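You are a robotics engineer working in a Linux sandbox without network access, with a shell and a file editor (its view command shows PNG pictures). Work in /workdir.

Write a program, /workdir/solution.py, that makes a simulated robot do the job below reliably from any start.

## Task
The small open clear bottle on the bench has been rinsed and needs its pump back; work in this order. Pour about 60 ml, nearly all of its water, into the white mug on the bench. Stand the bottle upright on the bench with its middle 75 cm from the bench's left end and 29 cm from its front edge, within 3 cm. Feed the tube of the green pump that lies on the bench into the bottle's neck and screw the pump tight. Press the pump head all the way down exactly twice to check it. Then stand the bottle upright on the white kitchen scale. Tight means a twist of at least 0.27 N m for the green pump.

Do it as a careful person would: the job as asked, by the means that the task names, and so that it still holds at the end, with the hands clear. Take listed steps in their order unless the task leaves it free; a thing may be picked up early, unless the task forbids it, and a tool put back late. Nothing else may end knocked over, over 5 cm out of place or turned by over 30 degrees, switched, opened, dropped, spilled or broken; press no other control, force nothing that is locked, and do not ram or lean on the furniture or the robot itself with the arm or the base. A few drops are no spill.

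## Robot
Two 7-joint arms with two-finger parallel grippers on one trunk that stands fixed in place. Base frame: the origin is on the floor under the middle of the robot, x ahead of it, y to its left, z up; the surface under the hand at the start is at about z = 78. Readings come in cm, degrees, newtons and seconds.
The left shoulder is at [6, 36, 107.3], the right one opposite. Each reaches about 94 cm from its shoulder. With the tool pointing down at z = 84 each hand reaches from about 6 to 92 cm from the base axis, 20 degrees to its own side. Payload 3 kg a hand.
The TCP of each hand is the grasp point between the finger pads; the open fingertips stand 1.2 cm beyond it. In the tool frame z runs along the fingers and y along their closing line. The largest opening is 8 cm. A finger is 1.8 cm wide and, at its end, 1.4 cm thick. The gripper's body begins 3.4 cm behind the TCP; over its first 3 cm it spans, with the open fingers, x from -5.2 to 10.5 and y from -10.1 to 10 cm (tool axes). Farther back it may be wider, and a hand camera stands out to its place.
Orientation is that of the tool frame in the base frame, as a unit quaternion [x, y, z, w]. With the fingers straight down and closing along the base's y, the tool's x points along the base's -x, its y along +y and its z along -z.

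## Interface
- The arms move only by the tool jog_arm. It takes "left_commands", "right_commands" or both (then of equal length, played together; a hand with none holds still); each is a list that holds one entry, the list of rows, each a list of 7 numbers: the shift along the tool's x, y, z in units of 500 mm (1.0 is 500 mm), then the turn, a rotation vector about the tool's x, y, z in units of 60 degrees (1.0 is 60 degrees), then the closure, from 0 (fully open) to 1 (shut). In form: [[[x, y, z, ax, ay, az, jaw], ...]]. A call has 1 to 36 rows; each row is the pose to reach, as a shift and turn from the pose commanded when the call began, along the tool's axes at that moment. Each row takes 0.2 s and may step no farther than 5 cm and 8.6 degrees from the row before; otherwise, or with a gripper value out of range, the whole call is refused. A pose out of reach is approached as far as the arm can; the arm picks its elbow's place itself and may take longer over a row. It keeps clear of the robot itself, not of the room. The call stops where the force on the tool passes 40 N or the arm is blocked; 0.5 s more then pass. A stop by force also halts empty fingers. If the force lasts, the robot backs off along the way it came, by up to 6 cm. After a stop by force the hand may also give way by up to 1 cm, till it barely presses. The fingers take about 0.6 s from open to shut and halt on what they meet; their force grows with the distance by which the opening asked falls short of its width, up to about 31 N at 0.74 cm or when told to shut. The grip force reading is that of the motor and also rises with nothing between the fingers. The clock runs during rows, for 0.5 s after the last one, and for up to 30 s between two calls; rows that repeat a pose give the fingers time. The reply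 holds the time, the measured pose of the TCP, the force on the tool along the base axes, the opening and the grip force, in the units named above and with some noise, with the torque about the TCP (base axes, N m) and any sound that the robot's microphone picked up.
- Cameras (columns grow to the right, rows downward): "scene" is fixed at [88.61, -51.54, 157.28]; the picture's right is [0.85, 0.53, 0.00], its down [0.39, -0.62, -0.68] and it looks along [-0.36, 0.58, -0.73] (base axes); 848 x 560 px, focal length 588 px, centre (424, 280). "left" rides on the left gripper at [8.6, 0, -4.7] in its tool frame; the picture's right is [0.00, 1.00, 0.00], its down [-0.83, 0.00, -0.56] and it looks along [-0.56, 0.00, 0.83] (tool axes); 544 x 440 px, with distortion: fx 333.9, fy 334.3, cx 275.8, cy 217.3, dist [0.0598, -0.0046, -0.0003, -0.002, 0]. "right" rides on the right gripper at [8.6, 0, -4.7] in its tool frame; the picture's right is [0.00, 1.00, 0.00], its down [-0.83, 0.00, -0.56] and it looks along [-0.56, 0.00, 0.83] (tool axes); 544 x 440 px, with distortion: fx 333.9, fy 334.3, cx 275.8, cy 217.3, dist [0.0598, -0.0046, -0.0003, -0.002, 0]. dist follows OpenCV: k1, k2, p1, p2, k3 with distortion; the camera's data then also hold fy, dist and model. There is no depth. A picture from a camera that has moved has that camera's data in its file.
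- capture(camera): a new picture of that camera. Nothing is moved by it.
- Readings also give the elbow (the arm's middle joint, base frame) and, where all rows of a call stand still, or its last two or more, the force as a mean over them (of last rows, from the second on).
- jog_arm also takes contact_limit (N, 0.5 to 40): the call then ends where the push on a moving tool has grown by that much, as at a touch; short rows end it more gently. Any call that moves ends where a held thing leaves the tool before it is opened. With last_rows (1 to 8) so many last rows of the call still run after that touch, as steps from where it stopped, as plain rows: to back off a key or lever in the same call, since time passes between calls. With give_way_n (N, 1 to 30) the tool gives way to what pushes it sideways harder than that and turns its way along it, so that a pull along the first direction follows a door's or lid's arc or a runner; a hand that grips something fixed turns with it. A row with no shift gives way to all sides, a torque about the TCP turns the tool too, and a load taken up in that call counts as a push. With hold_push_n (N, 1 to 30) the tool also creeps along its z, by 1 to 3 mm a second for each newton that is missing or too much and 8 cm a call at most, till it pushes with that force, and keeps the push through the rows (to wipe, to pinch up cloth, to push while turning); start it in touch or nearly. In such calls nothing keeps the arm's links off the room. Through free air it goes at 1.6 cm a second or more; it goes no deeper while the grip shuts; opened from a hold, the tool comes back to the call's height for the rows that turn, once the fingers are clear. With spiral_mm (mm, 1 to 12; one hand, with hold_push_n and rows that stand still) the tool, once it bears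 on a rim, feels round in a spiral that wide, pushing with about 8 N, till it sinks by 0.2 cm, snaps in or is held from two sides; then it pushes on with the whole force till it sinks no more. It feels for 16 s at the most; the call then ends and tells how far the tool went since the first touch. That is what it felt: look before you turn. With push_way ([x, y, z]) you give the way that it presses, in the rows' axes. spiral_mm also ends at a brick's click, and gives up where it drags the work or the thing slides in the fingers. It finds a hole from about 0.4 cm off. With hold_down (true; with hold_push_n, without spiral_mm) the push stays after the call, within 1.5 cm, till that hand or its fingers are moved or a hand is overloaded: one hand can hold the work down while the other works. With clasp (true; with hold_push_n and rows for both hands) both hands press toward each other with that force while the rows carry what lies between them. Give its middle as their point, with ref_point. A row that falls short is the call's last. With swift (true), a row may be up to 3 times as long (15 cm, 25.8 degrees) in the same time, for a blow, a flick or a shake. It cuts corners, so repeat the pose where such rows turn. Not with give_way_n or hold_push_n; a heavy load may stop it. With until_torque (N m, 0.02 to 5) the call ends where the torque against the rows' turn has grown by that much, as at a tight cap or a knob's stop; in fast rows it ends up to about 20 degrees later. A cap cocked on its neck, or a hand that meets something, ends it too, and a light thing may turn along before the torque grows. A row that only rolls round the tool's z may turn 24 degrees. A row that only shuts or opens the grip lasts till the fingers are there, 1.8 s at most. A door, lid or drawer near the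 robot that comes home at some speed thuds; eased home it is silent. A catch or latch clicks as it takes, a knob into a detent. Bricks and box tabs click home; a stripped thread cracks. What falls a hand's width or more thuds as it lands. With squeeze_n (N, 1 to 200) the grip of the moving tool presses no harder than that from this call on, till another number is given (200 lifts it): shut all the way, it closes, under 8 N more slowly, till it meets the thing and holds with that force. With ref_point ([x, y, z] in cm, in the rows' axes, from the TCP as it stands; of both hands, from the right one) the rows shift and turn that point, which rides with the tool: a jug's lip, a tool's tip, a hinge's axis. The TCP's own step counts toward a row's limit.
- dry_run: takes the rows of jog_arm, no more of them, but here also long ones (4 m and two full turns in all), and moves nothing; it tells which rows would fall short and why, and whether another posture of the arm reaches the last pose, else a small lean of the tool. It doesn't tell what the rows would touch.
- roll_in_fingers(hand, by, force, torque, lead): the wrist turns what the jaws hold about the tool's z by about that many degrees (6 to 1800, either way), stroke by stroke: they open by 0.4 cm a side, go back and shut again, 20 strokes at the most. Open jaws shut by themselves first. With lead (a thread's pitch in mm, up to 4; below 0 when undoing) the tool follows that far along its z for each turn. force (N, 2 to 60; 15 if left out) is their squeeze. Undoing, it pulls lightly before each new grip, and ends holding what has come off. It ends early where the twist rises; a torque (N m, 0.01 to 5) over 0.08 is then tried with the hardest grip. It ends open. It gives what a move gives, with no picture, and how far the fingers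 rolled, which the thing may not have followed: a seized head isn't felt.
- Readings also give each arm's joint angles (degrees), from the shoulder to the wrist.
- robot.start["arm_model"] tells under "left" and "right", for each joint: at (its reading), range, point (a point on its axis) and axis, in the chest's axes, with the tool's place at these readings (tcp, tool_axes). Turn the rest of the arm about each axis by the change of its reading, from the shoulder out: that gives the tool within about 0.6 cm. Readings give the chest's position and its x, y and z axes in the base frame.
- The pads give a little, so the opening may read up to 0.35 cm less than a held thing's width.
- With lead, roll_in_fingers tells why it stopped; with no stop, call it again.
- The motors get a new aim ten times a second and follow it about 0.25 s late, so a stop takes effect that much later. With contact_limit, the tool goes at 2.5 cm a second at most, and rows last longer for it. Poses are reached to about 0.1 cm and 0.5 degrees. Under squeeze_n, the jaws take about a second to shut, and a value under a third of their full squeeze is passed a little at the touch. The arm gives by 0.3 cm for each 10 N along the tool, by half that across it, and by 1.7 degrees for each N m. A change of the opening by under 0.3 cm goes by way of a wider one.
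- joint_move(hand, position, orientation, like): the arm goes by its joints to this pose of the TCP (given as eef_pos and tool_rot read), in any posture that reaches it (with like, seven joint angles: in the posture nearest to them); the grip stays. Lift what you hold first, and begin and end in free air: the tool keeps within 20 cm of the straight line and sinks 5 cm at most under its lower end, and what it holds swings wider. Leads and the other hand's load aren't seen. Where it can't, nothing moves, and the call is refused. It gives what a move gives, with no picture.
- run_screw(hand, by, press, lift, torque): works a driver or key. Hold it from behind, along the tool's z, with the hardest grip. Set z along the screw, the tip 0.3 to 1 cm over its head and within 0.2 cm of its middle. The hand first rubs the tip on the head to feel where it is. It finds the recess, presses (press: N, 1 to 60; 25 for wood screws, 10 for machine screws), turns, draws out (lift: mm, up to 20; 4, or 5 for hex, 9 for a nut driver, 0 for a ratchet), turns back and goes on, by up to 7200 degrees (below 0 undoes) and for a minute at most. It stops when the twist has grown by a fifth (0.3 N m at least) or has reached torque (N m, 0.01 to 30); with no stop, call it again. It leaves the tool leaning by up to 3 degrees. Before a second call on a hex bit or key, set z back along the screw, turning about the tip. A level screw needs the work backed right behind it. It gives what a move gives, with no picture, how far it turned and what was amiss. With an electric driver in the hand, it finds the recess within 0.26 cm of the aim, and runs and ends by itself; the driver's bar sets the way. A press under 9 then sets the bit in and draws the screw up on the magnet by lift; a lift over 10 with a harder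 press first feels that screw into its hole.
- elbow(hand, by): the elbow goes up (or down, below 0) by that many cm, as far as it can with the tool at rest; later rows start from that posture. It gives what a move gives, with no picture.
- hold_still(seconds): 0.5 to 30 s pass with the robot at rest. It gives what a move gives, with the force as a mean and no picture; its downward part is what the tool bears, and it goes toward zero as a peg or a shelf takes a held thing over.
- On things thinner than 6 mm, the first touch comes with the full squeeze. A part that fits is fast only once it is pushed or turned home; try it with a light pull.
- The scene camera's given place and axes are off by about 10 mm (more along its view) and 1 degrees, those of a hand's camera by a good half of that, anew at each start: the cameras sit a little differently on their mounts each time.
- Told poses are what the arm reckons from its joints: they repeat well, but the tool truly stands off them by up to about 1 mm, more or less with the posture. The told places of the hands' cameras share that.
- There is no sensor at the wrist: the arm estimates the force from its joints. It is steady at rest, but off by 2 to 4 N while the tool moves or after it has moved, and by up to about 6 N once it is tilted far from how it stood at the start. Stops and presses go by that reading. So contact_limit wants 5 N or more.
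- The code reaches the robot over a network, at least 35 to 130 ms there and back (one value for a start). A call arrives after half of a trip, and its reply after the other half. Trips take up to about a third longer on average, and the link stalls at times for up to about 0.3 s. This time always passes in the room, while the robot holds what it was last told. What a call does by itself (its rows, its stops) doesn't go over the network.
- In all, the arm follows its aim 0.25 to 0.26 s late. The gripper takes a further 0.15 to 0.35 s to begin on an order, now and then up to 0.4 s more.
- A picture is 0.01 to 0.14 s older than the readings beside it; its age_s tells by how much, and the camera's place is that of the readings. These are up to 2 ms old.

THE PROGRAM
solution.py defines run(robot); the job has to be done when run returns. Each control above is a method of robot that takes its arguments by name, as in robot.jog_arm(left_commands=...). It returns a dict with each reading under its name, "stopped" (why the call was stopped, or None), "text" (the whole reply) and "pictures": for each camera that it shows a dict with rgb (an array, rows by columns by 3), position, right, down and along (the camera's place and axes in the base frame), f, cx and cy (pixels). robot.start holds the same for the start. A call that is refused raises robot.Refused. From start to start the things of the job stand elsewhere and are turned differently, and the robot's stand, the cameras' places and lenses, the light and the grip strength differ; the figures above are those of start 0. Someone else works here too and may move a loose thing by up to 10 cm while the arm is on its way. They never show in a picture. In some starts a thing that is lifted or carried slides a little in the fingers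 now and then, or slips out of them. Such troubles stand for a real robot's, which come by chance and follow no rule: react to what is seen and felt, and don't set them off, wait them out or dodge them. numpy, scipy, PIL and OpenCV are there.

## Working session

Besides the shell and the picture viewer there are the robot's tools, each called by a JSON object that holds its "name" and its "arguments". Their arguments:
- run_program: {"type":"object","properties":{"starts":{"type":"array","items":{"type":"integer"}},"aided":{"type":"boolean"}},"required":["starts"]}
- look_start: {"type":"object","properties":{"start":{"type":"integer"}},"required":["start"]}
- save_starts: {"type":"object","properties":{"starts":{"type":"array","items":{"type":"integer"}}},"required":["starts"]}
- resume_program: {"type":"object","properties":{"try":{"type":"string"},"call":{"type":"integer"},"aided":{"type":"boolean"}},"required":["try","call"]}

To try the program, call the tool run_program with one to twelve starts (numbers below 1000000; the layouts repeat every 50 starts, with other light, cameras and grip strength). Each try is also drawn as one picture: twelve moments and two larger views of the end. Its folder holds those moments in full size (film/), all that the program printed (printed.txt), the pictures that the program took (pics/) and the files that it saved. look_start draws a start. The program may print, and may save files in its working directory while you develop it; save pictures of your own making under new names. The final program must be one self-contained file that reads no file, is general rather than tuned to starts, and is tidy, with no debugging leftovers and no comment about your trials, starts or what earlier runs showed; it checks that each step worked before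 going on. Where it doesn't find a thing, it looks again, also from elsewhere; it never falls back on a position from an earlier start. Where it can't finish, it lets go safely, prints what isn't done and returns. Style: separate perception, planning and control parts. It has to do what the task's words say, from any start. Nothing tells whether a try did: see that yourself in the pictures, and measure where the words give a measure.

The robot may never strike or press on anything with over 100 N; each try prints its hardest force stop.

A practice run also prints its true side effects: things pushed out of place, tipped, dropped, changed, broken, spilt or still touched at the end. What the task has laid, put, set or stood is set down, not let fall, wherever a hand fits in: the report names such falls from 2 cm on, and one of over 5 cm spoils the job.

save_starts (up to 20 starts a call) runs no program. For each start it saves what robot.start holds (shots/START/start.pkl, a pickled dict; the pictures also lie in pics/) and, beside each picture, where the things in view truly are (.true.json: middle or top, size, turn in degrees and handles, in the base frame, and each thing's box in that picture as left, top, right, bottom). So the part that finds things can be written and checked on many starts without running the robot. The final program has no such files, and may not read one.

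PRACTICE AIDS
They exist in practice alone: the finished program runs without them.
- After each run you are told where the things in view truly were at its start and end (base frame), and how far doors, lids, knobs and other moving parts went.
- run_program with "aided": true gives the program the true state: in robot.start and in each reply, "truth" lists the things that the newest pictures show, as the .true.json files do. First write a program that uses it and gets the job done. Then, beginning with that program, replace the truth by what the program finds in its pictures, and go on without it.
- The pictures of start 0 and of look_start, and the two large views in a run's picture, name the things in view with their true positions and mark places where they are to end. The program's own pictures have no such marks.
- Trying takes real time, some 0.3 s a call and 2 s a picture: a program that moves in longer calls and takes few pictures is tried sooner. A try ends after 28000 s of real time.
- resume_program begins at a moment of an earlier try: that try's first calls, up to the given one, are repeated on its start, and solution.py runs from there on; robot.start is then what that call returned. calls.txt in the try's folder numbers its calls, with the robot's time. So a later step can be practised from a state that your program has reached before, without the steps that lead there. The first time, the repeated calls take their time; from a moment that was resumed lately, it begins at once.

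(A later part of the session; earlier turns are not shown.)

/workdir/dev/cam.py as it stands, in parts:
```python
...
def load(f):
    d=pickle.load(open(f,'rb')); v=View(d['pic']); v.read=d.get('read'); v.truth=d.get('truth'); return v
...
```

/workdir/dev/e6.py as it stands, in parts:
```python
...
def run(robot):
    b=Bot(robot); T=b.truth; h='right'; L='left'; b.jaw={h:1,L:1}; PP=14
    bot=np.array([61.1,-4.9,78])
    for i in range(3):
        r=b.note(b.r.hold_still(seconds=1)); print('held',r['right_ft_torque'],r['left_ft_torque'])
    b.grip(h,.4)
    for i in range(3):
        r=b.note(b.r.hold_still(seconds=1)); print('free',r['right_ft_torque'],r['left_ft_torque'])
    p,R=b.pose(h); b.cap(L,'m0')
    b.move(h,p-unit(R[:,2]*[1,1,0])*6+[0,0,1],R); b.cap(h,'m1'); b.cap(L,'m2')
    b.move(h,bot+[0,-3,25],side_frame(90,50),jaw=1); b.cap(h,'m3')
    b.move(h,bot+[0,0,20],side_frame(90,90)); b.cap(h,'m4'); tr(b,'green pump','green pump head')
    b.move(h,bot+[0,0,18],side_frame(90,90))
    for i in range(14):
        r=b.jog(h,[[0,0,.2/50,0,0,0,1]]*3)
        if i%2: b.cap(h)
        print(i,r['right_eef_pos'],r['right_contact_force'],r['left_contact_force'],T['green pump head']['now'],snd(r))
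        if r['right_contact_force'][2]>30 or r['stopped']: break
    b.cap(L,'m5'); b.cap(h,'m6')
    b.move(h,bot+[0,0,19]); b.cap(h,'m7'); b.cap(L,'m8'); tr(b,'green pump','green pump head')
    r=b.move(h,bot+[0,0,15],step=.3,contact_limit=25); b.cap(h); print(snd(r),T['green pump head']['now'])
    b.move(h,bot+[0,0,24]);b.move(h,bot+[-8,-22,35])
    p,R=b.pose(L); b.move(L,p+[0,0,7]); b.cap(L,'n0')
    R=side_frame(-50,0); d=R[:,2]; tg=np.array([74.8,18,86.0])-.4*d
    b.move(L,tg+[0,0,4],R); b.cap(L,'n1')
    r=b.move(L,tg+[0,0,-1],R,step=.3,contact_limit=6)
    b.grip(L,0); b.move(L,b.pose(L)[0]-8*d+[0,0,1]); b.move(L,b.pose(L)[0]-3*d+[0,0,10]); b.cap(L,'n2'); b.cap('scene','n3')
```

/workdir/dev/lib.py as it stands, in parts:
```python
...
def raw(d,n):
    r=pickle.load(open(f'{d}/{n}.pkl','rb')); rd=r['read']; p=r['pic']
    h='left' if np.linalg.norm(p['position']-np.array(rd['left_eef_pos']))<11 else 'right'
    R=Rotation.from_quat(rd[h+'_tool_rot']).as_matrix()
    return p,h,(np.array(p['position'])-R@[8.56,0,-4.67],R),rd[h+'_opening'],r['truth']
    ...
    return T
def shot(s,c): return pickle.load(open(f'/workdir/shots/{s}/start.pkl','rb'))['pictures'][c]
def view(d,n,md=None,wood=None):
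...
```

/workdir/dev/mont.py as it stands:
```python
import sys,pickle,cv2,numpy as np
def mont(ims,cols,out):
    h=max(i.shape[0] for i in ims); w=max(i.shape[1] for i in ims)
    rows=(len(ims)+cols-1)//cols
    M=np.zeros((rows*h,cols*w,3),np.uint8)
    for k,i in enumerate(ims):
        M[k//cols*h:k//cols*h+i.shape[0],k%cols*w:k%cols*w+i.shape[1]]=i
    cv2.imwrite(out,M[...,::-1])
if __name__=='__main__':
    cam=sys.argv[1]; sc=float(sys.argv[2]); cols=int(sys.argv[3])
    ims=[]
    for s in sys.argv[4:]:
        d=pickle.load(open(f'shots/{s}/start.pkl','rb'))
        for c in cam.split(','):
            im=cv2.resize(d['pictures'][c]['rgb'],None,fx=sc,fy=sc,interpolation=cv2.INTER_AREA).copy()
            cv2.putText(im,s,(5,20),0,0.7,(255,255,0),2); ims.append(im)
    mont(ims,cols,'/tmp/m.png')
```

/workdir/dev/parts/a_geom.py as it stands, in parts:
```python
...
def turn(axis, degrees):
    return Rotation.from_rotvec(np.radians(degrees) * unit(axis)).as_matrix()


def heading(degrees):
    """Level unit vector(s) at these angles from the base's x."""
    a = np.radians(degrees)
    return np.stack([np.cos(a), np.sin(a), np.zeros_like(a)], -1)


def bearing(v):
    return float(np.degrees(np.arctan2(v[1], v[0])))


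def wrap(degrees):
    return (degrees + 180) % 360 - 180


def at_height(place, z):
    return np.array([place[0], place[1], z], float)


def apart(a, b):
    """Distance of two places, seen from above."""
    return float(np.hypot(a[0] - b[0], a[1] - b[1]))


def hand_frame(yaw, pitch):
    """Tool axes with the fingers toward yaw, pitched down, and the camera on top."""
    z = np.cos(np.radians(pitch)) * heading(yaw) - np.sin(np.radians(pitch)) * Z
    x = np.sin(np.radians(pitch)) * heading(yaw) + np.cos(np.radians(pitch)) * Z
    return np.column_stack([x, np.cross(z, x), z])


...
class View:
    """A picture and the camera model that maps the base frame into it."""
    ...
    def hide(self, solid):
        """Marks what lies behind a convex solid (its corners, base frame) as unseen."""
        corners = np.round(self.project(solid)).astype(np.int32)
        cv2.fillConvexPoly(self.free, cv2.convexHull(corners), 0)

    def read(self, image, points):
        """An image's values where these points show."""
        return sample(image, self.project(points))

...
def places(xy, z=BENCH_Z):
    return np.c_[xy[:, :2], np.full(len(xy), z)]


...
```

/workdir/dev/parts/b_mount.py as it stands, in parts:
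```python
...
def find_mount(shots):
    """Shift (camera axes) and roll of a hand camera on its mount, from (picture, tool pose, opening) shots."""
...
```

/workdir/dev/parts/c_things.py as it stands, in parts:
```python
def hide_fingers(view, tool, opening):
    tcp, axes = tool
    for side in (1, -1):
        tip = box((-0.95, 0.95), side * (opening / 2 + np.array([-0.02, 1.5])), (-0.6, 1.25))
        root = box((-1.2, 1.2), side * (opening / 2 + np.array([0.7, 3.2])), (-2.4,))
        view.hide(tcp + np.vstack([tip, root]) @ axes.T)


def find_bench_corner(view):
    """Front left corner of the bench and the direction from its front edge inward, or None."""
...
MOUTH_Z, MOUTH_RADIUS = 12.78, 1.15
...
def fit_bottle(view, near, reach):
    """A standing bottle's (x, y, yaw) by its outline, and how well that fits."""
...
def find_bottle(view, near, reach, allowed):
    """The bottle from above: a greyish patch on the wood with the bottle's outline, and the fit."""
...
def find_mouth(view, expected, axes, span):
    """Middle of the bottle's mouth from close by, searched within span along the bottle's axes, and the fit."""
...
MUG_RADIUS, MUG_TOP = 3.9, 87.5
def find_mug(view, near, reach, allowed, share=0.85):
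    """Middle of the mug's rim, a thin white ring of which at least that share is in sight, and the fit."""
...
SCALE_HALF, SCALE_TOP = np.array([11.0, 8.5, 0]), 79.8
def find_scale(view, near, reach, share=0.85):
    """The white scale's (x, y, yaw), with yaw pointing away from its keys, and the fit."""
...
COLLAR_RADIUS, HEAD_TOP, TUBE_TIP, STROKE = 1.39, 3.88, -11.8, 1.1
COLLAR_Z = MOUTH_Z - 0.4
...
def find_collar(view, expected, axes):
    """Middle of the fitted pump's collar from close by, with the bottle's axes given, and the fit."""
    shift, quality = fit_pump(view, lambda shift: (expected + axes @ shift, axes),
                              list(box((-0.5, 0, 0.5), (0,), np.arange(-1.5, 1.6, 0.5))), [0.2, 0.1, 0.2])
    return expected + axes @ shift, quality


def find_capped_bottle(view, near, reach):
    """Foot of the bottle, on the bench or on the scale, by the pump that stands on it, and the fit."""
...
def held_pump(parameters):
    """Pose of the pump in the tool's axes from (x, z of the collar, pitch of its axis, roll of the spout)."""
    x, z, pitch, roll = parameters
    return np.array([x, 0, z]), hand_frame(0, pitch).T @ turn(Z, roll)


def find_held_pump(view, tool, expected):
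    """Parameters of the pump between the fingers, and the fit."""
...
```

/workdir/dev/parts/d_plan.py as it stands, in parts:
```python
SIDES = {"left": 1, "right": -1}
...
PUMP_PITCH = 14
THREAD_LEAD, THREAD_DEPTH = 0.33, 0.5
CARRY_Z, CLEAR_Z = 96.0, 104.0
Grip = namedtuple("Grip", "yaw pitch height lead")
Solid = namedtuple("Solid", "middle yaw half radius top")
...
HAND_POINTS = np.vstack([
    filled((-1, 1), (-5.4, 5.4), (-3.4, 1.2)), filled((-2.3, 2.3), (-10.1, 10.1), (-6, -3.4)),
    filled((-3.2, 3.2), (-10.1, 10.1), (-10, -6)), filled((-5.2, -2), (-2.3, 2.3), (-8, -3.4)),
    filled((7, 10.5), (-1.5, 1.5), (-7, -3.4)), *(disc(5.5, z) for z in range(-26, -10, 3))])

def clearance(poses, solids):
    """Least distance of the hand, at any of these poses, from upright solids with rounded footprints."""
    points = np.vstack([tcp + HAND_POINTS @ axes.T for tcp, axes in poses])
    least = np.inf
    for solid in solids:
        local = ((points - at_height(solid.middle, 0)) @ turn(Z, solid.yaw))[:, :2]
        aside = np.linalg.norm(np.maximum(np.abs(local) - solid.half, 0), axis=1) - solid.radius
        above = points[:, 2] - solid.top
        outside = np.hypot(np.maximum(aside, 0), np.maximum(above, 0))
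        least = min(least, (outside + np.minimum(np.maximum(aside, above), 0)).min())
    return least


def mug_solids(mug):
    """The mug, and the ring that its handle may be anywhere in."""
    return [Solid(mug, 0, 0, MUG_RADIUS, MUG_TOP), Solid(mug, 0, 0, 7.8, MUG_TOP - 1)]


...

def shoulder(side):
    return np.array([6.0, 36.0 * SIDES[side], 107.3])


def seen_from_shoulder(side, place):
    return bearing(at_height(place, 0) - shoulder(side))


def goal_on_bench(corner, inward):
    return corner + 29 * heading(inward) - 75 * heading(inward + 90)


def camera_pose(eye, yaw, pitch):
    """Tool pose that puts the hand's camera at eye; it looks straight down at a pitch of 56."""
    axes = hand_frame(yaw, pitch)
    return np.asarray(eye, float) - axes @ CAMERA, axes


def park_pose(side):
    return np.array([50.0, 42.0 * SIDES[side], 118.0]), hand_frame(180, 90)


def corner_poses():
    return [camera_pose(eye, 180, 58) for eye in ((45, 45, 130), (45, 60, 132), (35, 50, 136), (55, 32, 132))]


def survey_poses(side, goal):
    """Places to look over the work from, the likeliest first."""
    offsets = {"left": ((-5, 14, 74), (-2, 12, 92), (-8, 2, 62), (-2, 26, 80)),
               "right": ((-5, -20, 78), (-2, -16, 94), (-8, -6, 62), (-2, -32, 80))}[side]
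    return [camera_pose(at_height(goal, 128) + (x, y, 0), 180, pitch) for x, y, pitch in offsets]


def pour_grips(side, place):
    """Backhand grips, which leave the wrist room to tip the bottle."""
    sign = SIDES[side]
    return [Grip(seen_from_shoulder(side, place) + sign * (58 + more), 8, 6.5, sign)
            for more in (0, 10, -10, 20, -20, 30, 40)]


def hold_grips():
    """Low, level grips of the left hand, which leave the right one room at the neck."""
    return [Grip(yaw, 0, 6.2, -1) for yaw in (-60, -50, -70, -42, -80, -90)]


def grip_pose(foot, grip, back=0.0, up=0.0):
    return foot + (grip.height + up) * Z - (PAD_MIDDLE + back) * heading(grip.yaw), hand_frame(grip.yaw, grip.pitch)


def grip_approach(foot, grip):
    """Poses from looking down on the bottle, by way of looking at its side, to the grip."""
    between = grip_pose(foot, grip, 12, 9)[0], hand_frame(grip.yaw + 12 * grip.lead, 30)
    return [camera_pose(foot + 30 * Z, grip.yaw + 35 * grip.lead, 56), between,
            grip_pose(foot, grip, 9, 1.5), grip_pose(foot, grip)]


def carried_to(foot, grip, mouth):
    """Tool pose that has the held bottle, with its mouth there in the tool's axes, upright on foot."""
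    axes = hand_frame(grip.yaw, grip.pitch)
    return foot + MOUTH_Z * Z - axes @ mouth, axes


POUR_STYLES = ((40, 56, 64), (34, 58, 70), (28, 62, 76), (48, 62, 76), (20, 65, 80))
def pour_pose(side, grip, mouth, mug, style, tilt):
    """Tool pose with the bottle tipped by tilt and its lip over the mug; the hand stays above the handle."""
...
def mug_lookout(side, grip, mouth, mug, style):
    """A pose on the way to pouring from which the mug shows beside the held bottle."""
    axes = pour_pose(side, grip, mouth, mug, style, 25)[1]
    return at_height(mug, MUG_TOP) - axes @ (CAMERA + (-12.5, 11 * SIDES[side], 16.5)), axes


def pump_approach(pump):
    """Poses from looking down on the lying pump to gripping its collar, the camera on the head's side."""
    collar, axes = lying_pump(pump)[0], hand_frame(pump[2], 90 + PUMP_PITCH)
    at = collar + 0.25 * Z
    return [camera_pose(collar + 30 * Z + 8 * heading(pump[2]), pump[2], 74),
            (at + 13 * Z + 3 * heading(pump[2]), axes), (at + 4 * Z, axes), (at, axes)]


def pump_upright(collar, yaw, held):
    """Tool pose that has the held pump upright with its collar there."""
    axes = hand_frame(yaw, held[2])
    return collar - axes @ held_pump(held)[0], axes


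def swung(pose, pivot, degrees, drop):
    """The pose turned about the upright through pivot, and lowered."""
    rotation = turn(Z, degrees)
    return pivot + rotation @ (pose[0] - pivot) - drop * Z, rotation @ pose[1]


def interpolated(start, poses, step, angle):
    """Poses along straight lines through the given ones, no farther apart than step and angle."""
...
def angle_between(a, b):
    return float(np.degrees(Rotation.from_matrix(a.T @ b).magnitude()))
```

```bash
cd /workdir; python - <<'E'
p='dev/parts/d_plan.py'; s=open(p).read()
a=s.index('def mug_solids'); b=s.index('def shoulder')
s=s[:a]+'''def solids_of(known):
    """The room that the known things take up."""
    shapes = {"mug": lambda mug: Solid(mug, 0, 0, MUG_RADIUS, MUG_TOP),
              "scale": lambda scale: Solid(scale, scale[2], SCALE_HALF[:2], 0, SCALE_TOP + 0.4),
              "pump": lambda pump: Solid(pump[:2] - 4 * heading(pump[2])[:2], pump[2], (6.5, 0), 2.5, BENCH_Z + 3),
              "bottle": lambda foot: Solid(foot, 0, 0, 2.5, foot[2] + MOUTH_Z)}
    return {name: shapes[name](place) for name, place in known.items()}


def handle_ring(mug):
    """The ring that the mug's handle may be anywhere in."""
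    return Solid(mug, 0, 0, 7.8, MUG_TOP - 1)


'''+s[b:]
a=s.index('def clearance'); b=s.index('def solids_of')
s=s[:a]+'''def distances(points, solid):
    """How far points are outside an upright solid with a rounded footprint."""
    local = ((points - at_height(solid.middle, 0)) @ turn(Z, solid.yaw))[:, :2]
    aside = np.linalg.norm(np.maximum(np.abs(local) - solid.half, 0), axis=1) - solid.radius
    above = points[:, 2] - solid.top
    return np.hypot(np.maximum(aside, 0), np.maximum(above, 0)) + np.minimum(np.maximum(aside, above), 0)


def clearance(poses, solids):
    """Least distance of the hand, along the way through these poses, from the solids."""
    points = np.vstack([tcp + HAND_POINTS @ axes.T for tcp, axes in interpolated(poses[0], poses, 2, 10)])
    return min((distances(points, solid).min() for solid in solids), default=np.inf)


'''+s[b:]
a=s.index('def hold_grips'); b=s.index('def grip_pose')
s=s[:a]+'''def hold_grips(side, place):
    """Low, level forehand grips, which leave the other hand room at the neck."""
    return [Grip(-SIDES[side] * yaw, 0, 6.2, -SIDES[side]) for yaw in (60, 50, 70, 42, 80, 90)]


def by_room(grips, foot, known):
    """The grips that keep the hand off the other things, those with ample room first."""
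    solids = [solid for name, solid in solids_of(known).items() if name != "bottle"]
    handles = [handle_ring(known["mug"])] if "mug" in known else []
    free = [grip for grip in grips if clearance(grip_approach(foot, grip), solids) > 0.2]
    return sorted(free, key=lambda grip: -min(clearance(grip_approach(foot, grip), handles), 0.8))


'''+s[b:]
a=s.index('def swung')
s=s[:a]+'''def pump_waiting(goal):
    """Poses that swing the lifted pump upright, off to the right of the bottle."""
    tcp = at_height(goal, CLEAR_Z) + (-3, -23, 0)
    return [(tcp, hand_frame(100, 70)), (tcp, hand_frame(70, PUMP_PITCH))]


def stroke_yaws(collar, hold):
    """First and last yaw of a screwing stroke: within the right arm's reach and clear of the left hand."""
    ahead = seen_from_shoulder("right", collar)
    return min(ahead + 96, hold.yaw + 190), max(ahead + 21, hold.yaw + 110)


def collar_pose(collar, yaw, back=0.0):
    return collar - (0.25 + back) * heading(yaw), hand_frame(yaw, PUMP_PITCH)


def press_pose(collar, above):
    """The shut fingers upright, their tips that far above the pump's head."""
    return collar + (HEAD_TOP + 1.2 + above) * Z, hand_frame(140, 90)


def pan_of(scale):
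    return at_height(scale, SCALE_TOP) + 1.8 * heading(scale[2])


def scale_lookout(scale):
    """A place for the right camera from which the scale shows beside the left hand."""
    return camera_pose(at_height(scale, 120) - (4, 30, 0), 250, 92)


'''+s[a:]
open(p,'w').write(s)
E
cat > dev/parts/e_control.py <<'E'


OPEN, AJAR, SHUT = 0.0, 0.42, 1.0
TIGHT = 0.36

HeldBottle = namedtuple("HeldBottle", "grip mouth home")
HeldPump = namedtuple("HeldPump", "seat home")


class Missed(Exception):
    """A step did not work out; it may be tried again."""


def check(condition, trouble):
    if not condition:
        raise Missed(trouble)


class Hand:
    """One arm with its gripper and camera; both hands share the dict of the latest readings."""

    def __init__(self, robot, readings, side):
        self.robot, self.readings, self.side = robot, readings, side
        self.jaw, self.load = OPEN, None
        self.shots, self.mount, self.wood = [], None, None
        self.view_of(robot.start["pictures"][side])

    def reading(self, name):
        return np.array(self.readings[f"{self.side}_{name}"])

    @property
    def pose(self):
        return self.reading("eef_pos"), Rotation.from_quat(self.reading("tool_rot")).as_matrix()

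    def commands(self, poses):
        tcp, axes = self.pose
        rows = [[*(axes.T @ (p - tcp) / 50), *(Rotation.from_matrix(axes.T @ r).as_rotvec(degrees=True) / 60), self.jaw]
                for p, r in poses]
        return {f"{self.side}_commands": [np.round(rows, 5).tolist()]}

    def reaches(self, poses):
        return "every row is in reach" in self.robot.dry_run(**self.commands(poses))["text"]

    def follow(self, poses, step, angle, **options):
        """Goes through the poses in as few calls as may be; gives the reason if it was stopped."""
        ahead = interpolated(self.pose, poses, step, angle)
        while ahead:
            axes = self.pose[1]
            batch = list(itertools.takewhile(lambda pose: angle_between(axes, pose[1]) < 100, ahead[:36]))
            ahead = ahead[len(batch):]
            reply = self.robot.jog_arm(**self.commands(batch), **options)
            self.readings.update(reply)
            if self.load and ("left the tool" in (reply["stopped"] or "") or self.reading("opening") < 1.5):
                self.load = None
                raise Missed(f"what the {self.side} hand held slipped out of it")
            if reply["stopped"]:
                return reply["stopped"]
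            tcp, axes = self.pose
            check(np.linalg.norm(tcp - batch[-1][0]) < 2.5 and angle_between(axes, batch[-1][1]) < 8,
                  f"the {self.side} arm fell short")
        return None

    def move(self, *poses, step=4.5, angle=7):
        stopped = self.follow(poses, step, angle)
        check(not stopped, stopped)

    def feel(self, pose, limit=6, step=0.25):
        """Goes slowly toward the pose; tells whether something was touched on the way."""
        return bool(self.follow([pose], step, 3, contact_limit=limit))

    def grip(self, jaw, squeeze=200):
        self.jaw = jaw
        self.readings.update(self.robot.jog_arm(**self.commands([self.pose]), squeeze_n=squeeze))
        return self.reading("opening")

    def rest(self, seconds=0.5):
        self.readings.update(self.robot.hold_still(seconds=seconds))

    def look(self):
        self.rest()
        return self.view_of(self.robot.capture(camera=self.side)["pictures"][self.side])

    def view_of(self, picture):
        """Makes a view of a new picture; the first ones with open fingers also tell how the camera is mounted."""
        opening = float(self.reading("opening"))
        if len(self.shots) < 5 and (opening > 7.5 or not self.shots):
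            self.shots.append((picture, self.pose, opening))
            self.mount = find_mount(self.shots)[0]
        overview = picture["position"][2] > 120
        view = View(picture, self.mount, None if overview else self.wood)
        self.wood = view.wood, view.wood_light
        hide_fingers(view, self.pose, opening)
        return view

    def park(self):
        """Opens the fingers, draws them back from what they reach round, and goes out of the way."""
        if self.jaw != OPEN:
            self.grip(OPEN)
        tcp, axes = self.pose
        if np.linalg.norm(tcp - park_pose(self.side)[0]) > 2:
            self.move(*way_out(self.side, tcp, axes), park_pose(self.side))


class Job:
    """The steps of the job. Each one first sees to what it needs, so that it can be tried again."""

    def __init__(self, robot):
        readings = dict(robot.start)
        self.left, self.right = self.hands = [Hand(robot, readings, side) for side in SIDES]
        self.goal = None
        self.known = {}
        self.capped = False
        self.presses = 0

    # Finding things

    def find_goal(self):
        self.right.park()
        for pose in corner_poses():
            self.left.move(pose)
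            corner = find_bench_corner(self.left.look())
            if corner:
                self.goal = goal_on_bench(*corner)
                return
        raise Missed("the bench's corner is not to be seen")

    def sight(self, name, view, near, reach):
        """Looks for a thing in this view; notes its place and gives it if it is there."""
        others = [solid for other, solid in solids_of(self.known).items() if other in ("mug", "scale") and other != name]

        def vacant(xy):
            return np.all([distances(places(xy), solid) > 1.5 for solid in others] + [np.ones(len(xy))], 0)

        if name == "bottle" and self.capped:
            place, fit = find_capped_bottle(view, near, reach)
        elif name == "bottle":
            place, fit = find_bottle(view, near, reach, vacant)
            place = None if place is None else at_height(place, BENCH_Z)
        elif name == "mug":
            place, fit = find_mug(view, near, reach, vacant)
        else:
            place, fit = {"pump": find_pump, "scale": find_scale}[name](view, near, reach)
        if fit < SURE[name]:
            return None
        self.known[name] = place
        return place

    def survey(self, *names):
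        """Looks over the bench with the empty hands, from one place after another, till these things are found."""
        for side, pose in survey_poses(self.goal):
            hand = self.left if side == "left" else self.right
            missing = [name for name in names if name not in self.known]
            if missing and not hand.load:
                self.make_room(hand)
                hand.move(*way_out(side, *hand.pose), pose)
                view = hand.look()
                for name in missing:
                    self.sight(name, view, self.goal, SEARCHED[name])

    def place_of(self, name):
        self.survey(name)
        check(name in self.known, f"the {name} is not to be seen")
        return self.known[name]

    def look_down_on(self, name, hand, pose_over):
        """Goes to the pose over a thing and follows the thing till it is seen right there."""
        for _ in range(4):
            place = self.place_of(name)
            self.make_room(hand)
            hand.move(*way_out(hand.side, *hand.pose), pose_over(place))
            del self.known[name]
            seen = self.sight(name, hand.look(), place, 14)
            if seen is not None and apart(seen, place) < 3:
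                return seen
        raise Missed(f"the {name} is not where it seemed to be")

    def make_room(self, hand):
        other = self.right if hand is self.left else self.left
        if not other.load:
            other.park()

    # Handling the bottle

    def see_mouth(self, hand, grip, guess, view=None):
        """The mouth of the bottle between the fingers, in the tool's axes."""
        view = view or hand.look()
        tcp, axes = hand.pose
        upright = axes @ hand_frame(0, grip.pitch).T
        if self.capped:
            sunk = (MOUTH_Z - COLLAR_Z) * upright[:, 2]
            collar, fit = find_collar(view, tcp + axes @ guess - sunk, upright)
            mouth = collar + sunk
        else:
            mouth, fit = find_mouth(view, tcp + axes @ guess, upright, [0.9, 0.5, 1.2])
        check(fit > SURE["collar" if self.capped else "mouth"], "the bottle's neck is not to be seen in the fingers")
        return axes.T @ (mouth - tcp)

    def follow_mouth(self, hand, view=None):
        """Notes how the bottle sits in the hand by now, and gives its mouth in the base frame."""
        hand.load = hand.load._replace(mouth=self.see_mouth(hand, hand.load.grip, hand.load.mouth, view))
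        tcp, axes = hand.pose
        return tcp + axes @ hand.load.mouth

    def grips_at(self, hand, foot, kind):
        grips = by_room(kind(hand.side, foot), foot, self.known)
        check(grips, "there is no room for the hand beside the bottle")
        return grips

    def take_bottle(self, hand, kind):
        """Grips the standing bottle, with a look from above, one from the side and one between the fingers."""
        foot = self.look_down_on("bottle", hand, lambda at: grip_approach(at, self.grips_at(hand, at, kind)[0])[0])
        grip = next((g for g in self.grips_at(hand, foot, kind) if hand.reaches(grip_approach(foot, g))), None)
        check(grip, "the bottle is out of reach")
        hand.move(*grip_approach(foot, grip)[1:3])
        if not self.capped:
            place, fit = fit_bottle(hand.look(), foot, 2.4)
            check(fit > SURE["outline"], "the bottle is not in front of the fingers")
            foot = at_height(place, BENCH_Z)
        hand.move(grip_pose(foot, grip, 6, 0.4), grip_pose(foot, grip), step=2)
        tcp, axes = hand.pose
        mouth = self.see_mouth(hand, grip, axes.T @ (foot + MOUTH_Z * Z - tcp))
        foot = self.known["bottle"] = at_height(tcp + axes @ mouth, foot[2])
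        if apart(grip_pose(foot, grip)[0], tcp) > 0.15:
            hand.move(grip_pose(foot, grip))
        check(3.2 < hand.grip(SHUT) < 5.2, "the fingers did not close on the bottle")
        tcp, axes = hand.pose
        hand.load = HeldBottle(grip, axes.T @ (foot + MOUTH_Z * Z - tcp) * (1, 0, 1), foot)
        self.follow_mouth(hand)

    def lift_bottle(self, hand):
        tcp, axes = hand.pose
        if tcp[2] < CARRY_Z - 1:
            hand.move((at_height(tcp, CARRY_Z), axes), step=1.5)
        self.follow_mouth(hand)

    def hover(self, hand, foot):
        """Carries the bottle to hang upright a little above foot, turned so that the hand has room there."""
        self.lift_bottle(hand)
        held = hand.load.grip
        kind = pour_grips if held.pitch else hold_grips
        for grip in self.grips_at(hand, foot, kind):
            tcp, axes = carried_to(foot, grip, hand.load.mouth)
            path = [(at_height(tcp, CARRY_Z), axes), (tcp + 2 * Z, axes)]
            if hand.reaches(path + grip_approach(foot, grip)[::-1]):
                hand.load = hand.load._replace(grip=grip)
                return hand.move(*path, step=3)
        raise Missed("the bottle's place is out of reach")

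    def set_down(self, hand, foot):
        """Lowers the hovering bottle by feel till it stands, and keeps hold of it."""
        mouth = self.follow_mouth(hand)
        for _ in range(3):
            touched = hand.feel(carried_to(foot - Z, hand.load.grip, hand.load.mouth))
            mouth = self.follow_mouth(hand)
            if touched and abs(mouth[2] - foot[2] - MOUTH_Z) < 0.6:
                self.known["bottle"] = at_height(mouth, foot[2])
                hand.load = hand.load._replace(home=self.known["bottle"])
                return
        raise Missed("the bottle did not come to stand")

    def release_bottle(self, hand):
        """Lets go of the standing bottle, and gives its place as seen from above."""
        grip, foot = hand.load.grip, self.known.pop("bottle")
        hand.load = None
        hand.grip(OPEN)
        tcp, axes = hand.pose
        hand.move((tcp - 4 * heading(grip.yaw) + 0.4 * Z, axes), *grip_approach(foot, grip)[2::-1], step=3)
        seen = self.sight("bottle", hand.look(), foot, 6)
        check(seen is not None, "the bottle does not stand where it was let go")
        return seen

    def holder(self):
        return next((hand for hand in self.hands if isinstance(hand.load, HeldBottle)), None)

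    # Handling the pump

    def see_pump(self):
        """Notes how the pump sits in the right hand by now."""
        hand = self.right
        seat, fit = find_held_pump(hand.look(), hand.pose, hand.load.seat * (1, 1, 1, 0))
        check(fit > SURE["held pump"], "the pump is not to be seen in the fingers")
        hand.load = hand.load._replace(seat=seat)
        check(abs(seat[0]) < 1 and -0.5 < seat[1] < 1.1 and 0 < seat[2] < 35, "the pump sits badly in the fingers")
        return seat

    def take_pump(self):
        """Picks the lying pump up by its collar and swings it upright."""
        hand = self.right
        pump = self.look_down_on("pump", hand, lambda at: pump_approach(at)[0])
        solids = solids_of(self.known)
        check(clearance(pump_approach(pump), [solids[name] for name in solids if name != "pump"]) > 0.3,
              "there is no room for the hand at the pump")
        hand.move(pump_approach(pump)[1])
        pump = self.sight("pump", hand.look(), pump, 4)
        check(pump is not None, "the pump is not under the fingers")
        hand.jaw = 0.3
        hand.move(pump_approach(pump)[2])
        check(self.sight("pump", hand.look(), pump, 3) is not None and apart(self.known["pump"], pump) < 0.6,
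              "the pump is not between the fingers")
        check(not hand.feel(pump_approach(pump)[3], 8, 0.5), "the fingers met something on their way to the pump")
        check(abs(hand.grip(SHUT) - 2 * COLLAR_RADIUS) < 0.3, "the fingers did not close on the pump's collar")
        hand.load = HeldPump(np.array([0, 0.25, PUMP_PITCH, 0]), pump)
        tcp, axes = hand.pose
        hand.move((tcp + 4 * Z, axes), step=1)
        self.see_pump()
        hand.move((at_height(tcp, CLEAR_Z), axes), *pump_waiting(self.goal))

    def lay_pump_down(self):
        hand = self.right
        tcp, axes = pump_approach(hand.load.home)[3]
        hand.move(*pump_waiting(self.goal)[::-1], (at_height(tcp, CLEAR_Z), axes), (tcp + 4 * Z, axes))
        hand.feel((tcp, axes))
        hand.load = None
        hand.grip(0.3)
        hand.move((tcp + 8 * Z, axes))

    def twist(self):
        """The torque about the upright between the two hands, give or take a steady offset."""
        self.right.rest(0.8)
        return (self.right.reading("ft_torque")[2] - self.left.reading("ft_torque")[2]) / 2

    def hold_bottle(self):
        if self.holder() is not self.left:
            self.take_bottle(self.left, hold_grips)

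    def see_collar(self):
        return self.follow_mouth(self.left) - (MOUTH_Z - COLLAR_Z) * Z

    # The steps

    def pour(self):
        self.survey("scale", "mug", "pump", "bottle")
        mug = self.place_of("mug")
        hand = min(self.hands, key=lambda hand: apart(shoulder(hand.side), mug))
        self.take_bottle(hand, pour_grips)
        self.lift_bottle(hand)

        def tipped(style, *tilts):
            return [pour_pose(hand.side, hand.load.grip, hand.load.mouth, mug, style, tilt) for tilt in tilts]

        def lookout(style):
            return mug_lookout(hand.side, hand.load.grip, hand.load.mouth, mug, style)

        for _ in range(3):
            style = next((s for s in POUR_STYLES if hand.reaches([lookout(s)] + tipped(s, 30, 50, 70, 85, 100, 115))), None)
            check(style, "the mug is out of reach")
            hand.move(lookout(style), step=3)
            view, aimed_at = hand.look(), self.known.pop("mug")
            self.follow_mouth(hand, view)
            mug, fit = find_mug(view, aimed_at, 13, lambda xy: True, 0.6)
            check(fit > SURE["near mug"], "the mug is not where it was")
            self.known["mug"] = mug
            if apart(mug, aimed_at) < 2:
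                break
        else:
            raise Missed("the mug does not stay in its place")
        hand.move(*tipped(style, 30, 50), step=2, angle=5)
        view = hand.look()
        self.follow_mouth(hand, view)
        check(find_mug(view, mug, 0.8, lambda xy: True, 0.4)[1] > SURE["near mug"] - 0.2, "the mug is not under the bottle")
        hand.move(*tipped(style, 60, 70), angle=4)
        hand.move(*tipped(style, 78, 85, 92, 100, 108, 115), angle=1.8)
        hand.rest(2)
        hand.move(*tipped(style, 100, 85, 70, 50, 30), lookout(style), step=3, angle=6)

    def stand_on_bench(self):
        if not self.holder():
            self.take_bottle(self.left, hold_grips)
        hand = self.holder()
        self.hover(hand, self.goal)
        self.set_down(hand, self.goal)
        check(apart(self.release_bottle(hand), self.goal) < 1.5, "the bottle stands off its place")

    def feed_tube(self):
        left, right = self.hands
        if clearance(pump_approach(self.place_of("pump")), [solids_of({"bottle": self.place_of("bottle")})["bottle"]]) < 1:
            self.hold_bottle()
            self.lift_bottle(left)
            left.move((left.pose[0] + 20 * Y, left.pose[1]), step=3)
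        self.take_pump()
        self.hold_bottle()
        if apart(self.follow_mouth(left), self.goal) > 2:
            self.hover(left, self.goal)
            self.set_down(left, self.goal)
        yaw = stroke_yaws(self.goal, left.load.grip)[0]
        for _ in range(4):
            mouth = self.follow_mouth(left)

            def collar_at(height):
                return pump_upright(mouth + height * Z, yaw, self.see_pump())

            right.move(collar_at(1.6 - TUBE_TIP), step=3)
            right.move(collar_at(0.8 - TUBE_TIP))
            if not right.feel(collar_at(4.2), step=0.5) and not right.feel(collar_at(1.4)):
                left.look()
                touched = right.feel(collar_at(-0.6), step=0.15)
                tcp, axes = right.pose
                if touched and (tcp + axes @ held_pump(right.load.seat)[0] - mouth)[2] < 0.4:
                    self.capped, right.load = True, None
                    del self.known["pump"]
                    return
            tcp, axes = right.pose
            right.move((at_height(tcp, CLEAR_Z + 0.5), axes), step=2)
        raise Missed("the tube does not go into the neck")

    def screw_tight(self):
        right = self.right
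        self.hold_bottle()
        collar = self.see_collar()
        first, last = stroke_yaws(collar, self.left.load.grip)
        for _ in range(14):
            if right.jaw != SHUT:
                if apart(right.pose[0], collar) > 2:
                    tcp, axes = collar_pose(collar, first - 30, 8)
                    right.move(*way_out("right", tcp, axes)[::-1], (tcp, axes), collar_pose(collar, first - 30))
                right.move(collar_pose(collar, first))
                collar = self.see_collar()
                check(abs(right.grip(SHUT, 30) - 2 * COLLAR_RADIUS) < 0.3, "the fingers did not close on the collar")
            angles = np.linspace(0, first - last, 16)[1:]
            right.follow([swung(right.pose, collar, -a, THREAD_LEAD * a / 360) for a in angles], 1, 7,
                         until_torque=0.3, squeeze_n=30)
            gripped = self.twist()
            right.grip(AJAR)
            if gripped - self.twist() > TIGHT:
                right.move(collar_pose(collar, first - 20))
                check(self.see_collar()[2] < BENCH_Z + COLLAR_Z + 0.25, "the pump jammed before it was down")
                return
            collar = collar - THREAD_LEAD * (first - last) / 360 * Z
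        raise Missed("the pump does not get tight")

    def press_twice(self):
        right = self.right
        self.hold_bottle()
        collar = self.see_collar()
        right.move(*way_out("right", *right.pose), press_pose(collar, 9))
        right.grip(SHUT)
        right.move(press_pose(collar, 1))
        while self.presses < 2:
            check(right.feel(press_pose(collar, -0.8), 5, 0.15), "the pump's head is not under the fingers")
            unloaded = right.reading("contact_force")[2] - 6
            right.feel(press_pose(collar, -STROKE - 2.2), 22, 0.2)
            sunk = press_pose(collar, 0)[0][2] - right.pose[0][2]
            pushed = right.reading("contact_force")[2] - unloaded
            self.presses += sunk > 0.8 * STROKE
            right.move(press_pose(collar, 2), step=0.6)
            right.move(press_pose(collar, 1))
            check(sunk > STROKE - 0.2 and pushed > 18, "the pump's head did not go all the way down")
        right.move(press_pose(collar, 9))

    def stand_on_scale(self):
        left, right = self.hands
        scale = self.place_of("scale")
        self.hold_bottle()
        right.move(*way_out("right", *right.pose), scale_lookout(scale))
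        for hovering in (False, True, True):
            if hovering:
                self.hover(left, pan_of(scale))
            view, aimed_at = right.look(), self.known.pop("scale")
            view.hide(left.pose[0] + HAND_POINTS @ left.pose[1].T)
            scale, fit = find_scale(view, aimed_at, 13, 0.5)
            check(fit > SURE["scale"], "the scale is not where it was")
            scale[2] += 180 * (abs(wrap(scale[2] - aimed_at[2])) > 90)
            self.known["scale"] = scale
            if hovering and apart(scale, aimed_at) < 1.5:
                break
        else:
            raise Missed("the scale does not stay in its place")
        self.set_down(left, pan_of(scale))
        right.park()
        foot = self.release_bottle(left)
        check(foot[2] == SCALE_TOP and apart(foot, pan_of(scale)) < 3.5, "the bottle stands off the scale's pan")

    # Letting go

    def let_go(self):
        """Puts back what is held and parks both hands; a hand that can't put its load down keeps it."""
        def clear_right():
            if isinstance(self.right.load, HeldPump):
                tcp, axes = self.right.pose
                self.right.move((at_height(tcp, max(tcp[2], CLEAR_Z)), axes), step=2)
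                self.right.move(pump_waiting(self.goal)[-1])
            elif not self.right.load:
                self.right.park()

        def put_bottle_back():
            hand = self.holder()
            if hand:
                home = hand.load.home
                if np.linalg.norm(hand.pose[0] - carried_to(home, hand.load.grip, hand.load.mouth)[0]) > 1:
                    self.hover(hand, home)
                    self.set_down(hand, home)
                hand.load = None
            for hand in self.hands:
                if not hand.load:
                    hand.park()

        def put_pump_back():
            if isinstance(self.right.load, HeldPump):
                self.lay_pump_down()
                self.right.park()

        for action in (clear_right, put_bottle_back, put_pump_back):
            try:
                action()
            except Exception as trouble:
                print("While letting go:", trouble)


STEPS = (("find the bottle's place on the bench", Job.find_goal),
         ("pour the water into the mug", Job.pour),
         ("stand the bottle on its place", Job.stand_on_bench),
         ("feed the pump's tube into the neck", Job.feed_tube),
         ("screw the pump tight", Job.screw_tight),
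         ("press the pump twice", Job.press_twice),
         ("stand the bottle on the scale", Job.stand_on_scale))


def run(robot):
    job = Job(robot)
    for index, (name, step) in enumerate(STEPS):
        for _ in range(5):
            try:
                step(job)
                break
            except Exception as trouble:
                print(f"Could not {name}: {trouble}")
                job.let_go()
        else:
            print("Not done:", "; ".join(name for name, _ in STEPS[index:]))
            return
    job.let_go()
    print("Done.")
E
python - <<'E'
p='/workdir/dev/parts/d_plan.py'; s=open(p).read()
a=s.index('def survey_poses'); b=s.index('def pour_grips')
s=s[:a]+'''def survey_poses(goal):
    """Hands and poses to look over the work from, the likeliest first."""
    stands = (("left", -5, 14, 74), ("right", -5, -20, 78), ("right", -2, -16, 94), ("left", -2, 12, 92),
              ("left", -8, 2, 62), ("left", -2, 26, 80), ("right", -8, -6, 62), ("right", -2, -32, 80))
    return [(side, camera_pose(at_height(goal, 128) + (x, y, 0), 180, pitch)) for side, x, y, pitch in stands]


def way_out(side, tcp, axes):
    """Poses that draw a low hand back and up, and turn a level one's fingers down."""
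    pitch, yaw = np.degrees(np.arctan2(-axes[2, 2], axes[2, 0])), bearing(np.cross(axes[:, 1], Z) * -1)
    poses = []
    if pitch < 45 and tcp[2] < CLEAR_Z - 4:
        tcp = tcp - 8 * heading(yaw) + Z
        poses.append((tcp, axes))
    if tcp[2] < CLEAR_Z - 1:
        tcp = at_height(tcp, CLEAR_Z)
        poses.append((tcp, axes))
    if pitch < 45:
        poses.append((tcp, hand_frame(yaw + 35 * np.sign(wrap(yaw - seen_from_shoulder(side, tcp))), 56)))
    return poses


'''+s[b:]
s=s.replace("bearing(np.cross(axes[:, 1], Z) * -1)","bearing(np.cross(Z, axes[:, 1]))")
open(p,'w').write(s)
p='/workdir/dev/parts/c_things.py'; s=open(p).read()
s+='''

SURE = {"bottle": 0.7, "outline": 0.33, "mouth": 0.28, "collar": 0.55, "mug": 0.72, "near mug": 0.55, "scale": 0.6,
        "pump": 0.72, "held pump": 0.55}
SEARCHED = {"bottle": 30, "mug": 42, "scale": 36, "pump": 45}
'''
open(p,'w').write(s)
exec(open('/workdir/dev/lib.py').read())
for yaw,p in ((30,8),(-60,0),(180,104),(120,90)):
    ax=hand_frame(yaw,p); print(np.degrees(np.arctan2(-ax[2,2],ax[2,0])),bearing(np.cross(Z,ax[:,1])))
E
```

```text
8.0 29.999999999999996
-0.0 -59.99999999999999
104.0 180.0
90.0 119.99999999999999
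```

```bash
cd /workdir; ls runs/009_start51/pics | head -30; df -h /workdir | tail -1; python - <<'E'
import pickle,cv2,numpy as np,glob
r=pickle.load(open('runs/009_start51/corner.pkl','rb'))
for f in sorted(glob.glob('runs/009_start51/pics/*.png')): 
    im=cv2.imread(f)[...,::-1]
    print(f,im.shape==r['pic']['rgb'].shape and np.abs(im.astype(int)-r['pic']['rgb']).max())
E
python - <<'E'
p='/workdir/dev/parts/e_control.py'; s=open(p).read()
s=s.replace('''        tcp, axes = hand.pose
        if tcp[2] < CARRY_Z - 1:''','''        tcp, axes = hand.pose
        self.known.pop("bottle", None)
        if tcp[2] < CARRY_Z - 1:''')
s=s.replace('''                home = hand.load.home
                if np.linalg.norm(hand.pose[0] - carried_to(home, hand.load.grip, hand.load.mouth)[0]) > 1:
                    self.hover(hand, home)
                    self.set_down(hand, home)
                hand.load = None
''','''                (here, turned), (tcp, axes) = hand.pose, carried_to(hand.load.home, hand.load.grip, hand.load.mouth)
                if np.linalg.norm(here - tcp) > 1:
                    hand.move((at_height(here, max(here[2], CARRY_Z) + 1), turned), (at_height(tcp, CARRY_Z), axes),
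                              (tcp + 5 * Z, axes), step=3)
                    hand.feel((tcp - 0.6 * Z, axes))
                self.known["bottle"], hand.load = hand.load.home, None
''')
s=s.replace("        mouth = self.follow_mouth(hand)\n        for _ in range(3):\n            touched","        self.follow_mouth(hand)\n        for _ in range(3):\n            touched")
open(p,'w').write(s)
p='/workdir/dev/parts/d_plan.py'; s=open(p).read()
s=s.replace("at_height(scale, 120) - (4, 30, 0)","at_height(scale, 119) - (4, 30, 0)")
open(p,'w').write(s)
E
cat > dev/wrap.py <<'E'


# ---------------- dev wrapper ----------------
import pickle as _pk, time as _time, sys as _sys, traceback as _tb
np.set_printoptions(precision=2, suppress=True, linewidth=250)
_LOG = []; _LOOKS = []; _T = {}; _ST = {'n': 0, 't': 0.0}
def _log(*a):
    _LOG.append(' '.join(str(x) for x in a))
def _flush():
    open('log.txt', 'w').write('\n'.join(_LOG) + '\n'); _pk.dump(_LOOKS, open('looks.pk', 'wb'))
def _note(r):
    t = r.get('truth')
    if isinstance(t, dict): t = t.get('things', [])
    for x in t or []: _T[x['name']] = x
    return [x['name'] for x in t or []]
def _tr(names):
    out = []
    for n, s in (('clear bottle', 'B'), ('green pump', 'P'), ('mug', 'M'), ('kitchen scale', 'S'), ('green pump head', 'H')):
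        if n in names:
            x = _T[n]; c = np.array(x['centre'])
            if n == 'mug': c = c - 1.9 * heading(x['yaw'])
            out.append(f"{s}{c} " + (f"now{x['now']}" if s == 'H' else f"y{x.get('yaw')} t{x.get('tilt')}"))
    return ' '.join(out)
def _where():
    f = _sys._getframe(2); names = []
    while f:
        if isinstance(f.f_locals.get('self'), Job) and not f.f_code.co_name.startswith('<'): names.append(f.f_code.co_name)
        f = f.f_back
    return '/'.join(names[::-1])
class _Proxy:
    def __init__(s, r): s._r = r; s.start = r.start; s.Refused = r.Refused; s._last = dict(r.start); _note(r.start)
    def __getattr__(s, name):
        def call(**k):
            _ST['n'] += 1; n = _ST['n']; w = _where()
            r = getattr(s._r, name)(**k); names = _note(r); _ST['t'] = r.get('t', _ST['t'])
            if name != 'dry_run': s._last.update({a: b for a, b in r.items() if a not in ('pictures', 'truth')})
            if name == 'jog_arm':
                h = 'left' if 'left_commands' in k else 'right'; R = Rotation.from_quat(r[h + '_tool_rot']).as_matrix()
                o = {a: b for a, b in k.items() if not a.endswith('commands')}
                snd = [l for l in r['text'].split('\n') if l.startswith('heard')]
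                _log(n, f"t{r['t']:.1f}", w, h[0].upper(), len(k[h + '_commands'][0]), o or '', np.array(r[h + '_eef_pos']), f"y{bearing(np.cross(Z, R[:, 1])):.0f} p{np.degrees(np.arctan2(-R[2, 2], R[2, 0])):.0f}",
                     'q', np.round(r[h + '_joint angles']).astype(int), 'F', r[h + '_contact_force'], 'op', r[h + '_opening'], r[h + '_finger_force'], snd or '', ('STOP ' + r['stopped'][:90]) if r['stopped'] else '')
            elif name == 'capture':
                h = k['camera']; p = {a: b for a, b in r['pictures'][h].items() if a != 'rgb'}
                _LOOKS.append(dict(n=n, where=w, hand=h, pic=p, read={a: b for a, b in s._last.items() if a not in ('pictures', 'text', 'arm_model', 'truth')}, truth=dict(_T), shown=names))
                _log(n, 'LOOK', w, h, _tr(names))
            elif name == 'dry_run': _log(n, 'dry', w, r['text'][:200].replace('\n', ' '))
            elif k.get('seconds') != 0.5: _log(n, 'rest', w, 'TL', r['left_ft_torque'], 'TR', r['right_ft_torque'], 'FL', r['left_contact_force'], 'FR', r['right_contact_force'])
            return r
        return call
def _spy(name):
    f = globals()[name]
    def g(*a, **k):
        t = _time.process_time(); r = f(*a, **k)
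        _log('     ', name, *((np.array(r[0]) if r[0] is not None else None, '%.2f' % r[1]) if r else (None,)), '(%.1fs)' % (_time.process_time() - t))
        if _LOOKS: _LOOKS[-1].setdefault('found', []).append((name, a[1:] if name in ('find_mouth', 'find_collar', 'find_held_pump', 'fit_bottle') else a[1:3], r))
        return r
    globals()[name] = g
for _n in 'find_mount find_bench_corner find_bottle find_mouth find_mug find_scale find_pump find_collar find_capped_bottle find_held_pump'.split(): _spy(_n)
_view_of = Hand.view_of
def _view_of2(self, picture):
    v = _view_of(self, picture)
    if _LOOKS: _LOOKS[-1].update(mount=self.mount, wood=self.wood)
    return v
Hand.view_of = _view_of2
_fit_bottle = fit_bottle
def fit_bottle(view, near, reach):
    r = _fit_bottle(view, near, reach)
    if reach > 2: _log('      fit_bottle', r[0], '%.2f' % r[1])
    return r
_let_go = Job.let_go
def _let_go2(self):
    e = _sys.exc_info()[1]
    if e is not None: _log('!!!!! TROUBLE', repr(e), '' if isinstance(e, Missed) else _tb.format_exc())
    _flush(); _let_go(self); _flush()
Job.let_go = _let_go2
_run = run
def run(robot):
    try: _run(_Proxy(robot))
    finally:
        _flush(); print('t', _ST['t'], 'calls', _ST['n'], 'looks', len(_LOOKS))
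E
cat > dev/build.py <<'E'
import sys,glob
heads={'a':'Geometry and camera model','b':'Perception','d':'Planning','e':'Control'}
doc=open('/workdir/dev/doc.txt').read()
out=doc
for f in sorted(glob.glob('/workdir/dev/parts/*.py')):
    k=f.split('/')[-1][0]; s=open(f).read()
    if k in heads and k!='a': s='\n\n# '+'-'*116+'\n# '+heads[k]+'\n# '+'-'*116+'\n\n'+s.lstrip('\n')
    out+=s
if 'dev' in sys.argv: out+=open('/workdir/dev/wrap.py').read()
for a in sys.argv[2:]: out+=open(a).read()
open('/workdir/solution.py','w').write(out); compile(out,'solution.py','exec'); print(len(out.split('\n')),'lines')
E
cat > dev/doc.txt <<'E'
"""Empties the clear bottle into the mug, screws its pump back on, tests the pump and stands the bottle on the scale.

Lengths are in cm and angles in degrees, in the base frame. A pose is (place of the TCP, matrix of the tool's axes).
"""
E
python dev/build.py dev; python -m pyflakes solution.py 2>/dev/null | head
```

```text
000_left.json
000_left.png
000_right.json
000_right.png
000_scene.json
000_scene.png
002_left.json
002_left.png
005_left.json
005_left.png
006_right.json
006_right.png
010_left.json
010_left.png
014_left.json
014_left.png
016_left.json
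016_left.png
020_left.json
020_left.png
022_left.json
022_left.png
025_left.json
025_left.png
/dev/vda        252G  1.9G   80G   3% /
runs/009_start51/pics/000_left.png 255
runs/009_start51/pics/000_right.png 255
runs/009_start51/pics/000_scene.png False
runs/009_start51/pics/002_left.png 0
runs/009_start51/pics/005_left.png 255
runs/009_start51/pics/006_right.png 255
runs/009_start51/pics/010_left.png 224
runs/009_start51/pics/014_left.png 255
runs/009_start51/pics/016_left.png 252
runs/009_start51/pics/020_left.png 255
runs/009_start51/pics/022_left.png 255
runs/009_start51/pics/025_left.png 255
1381 lines
```

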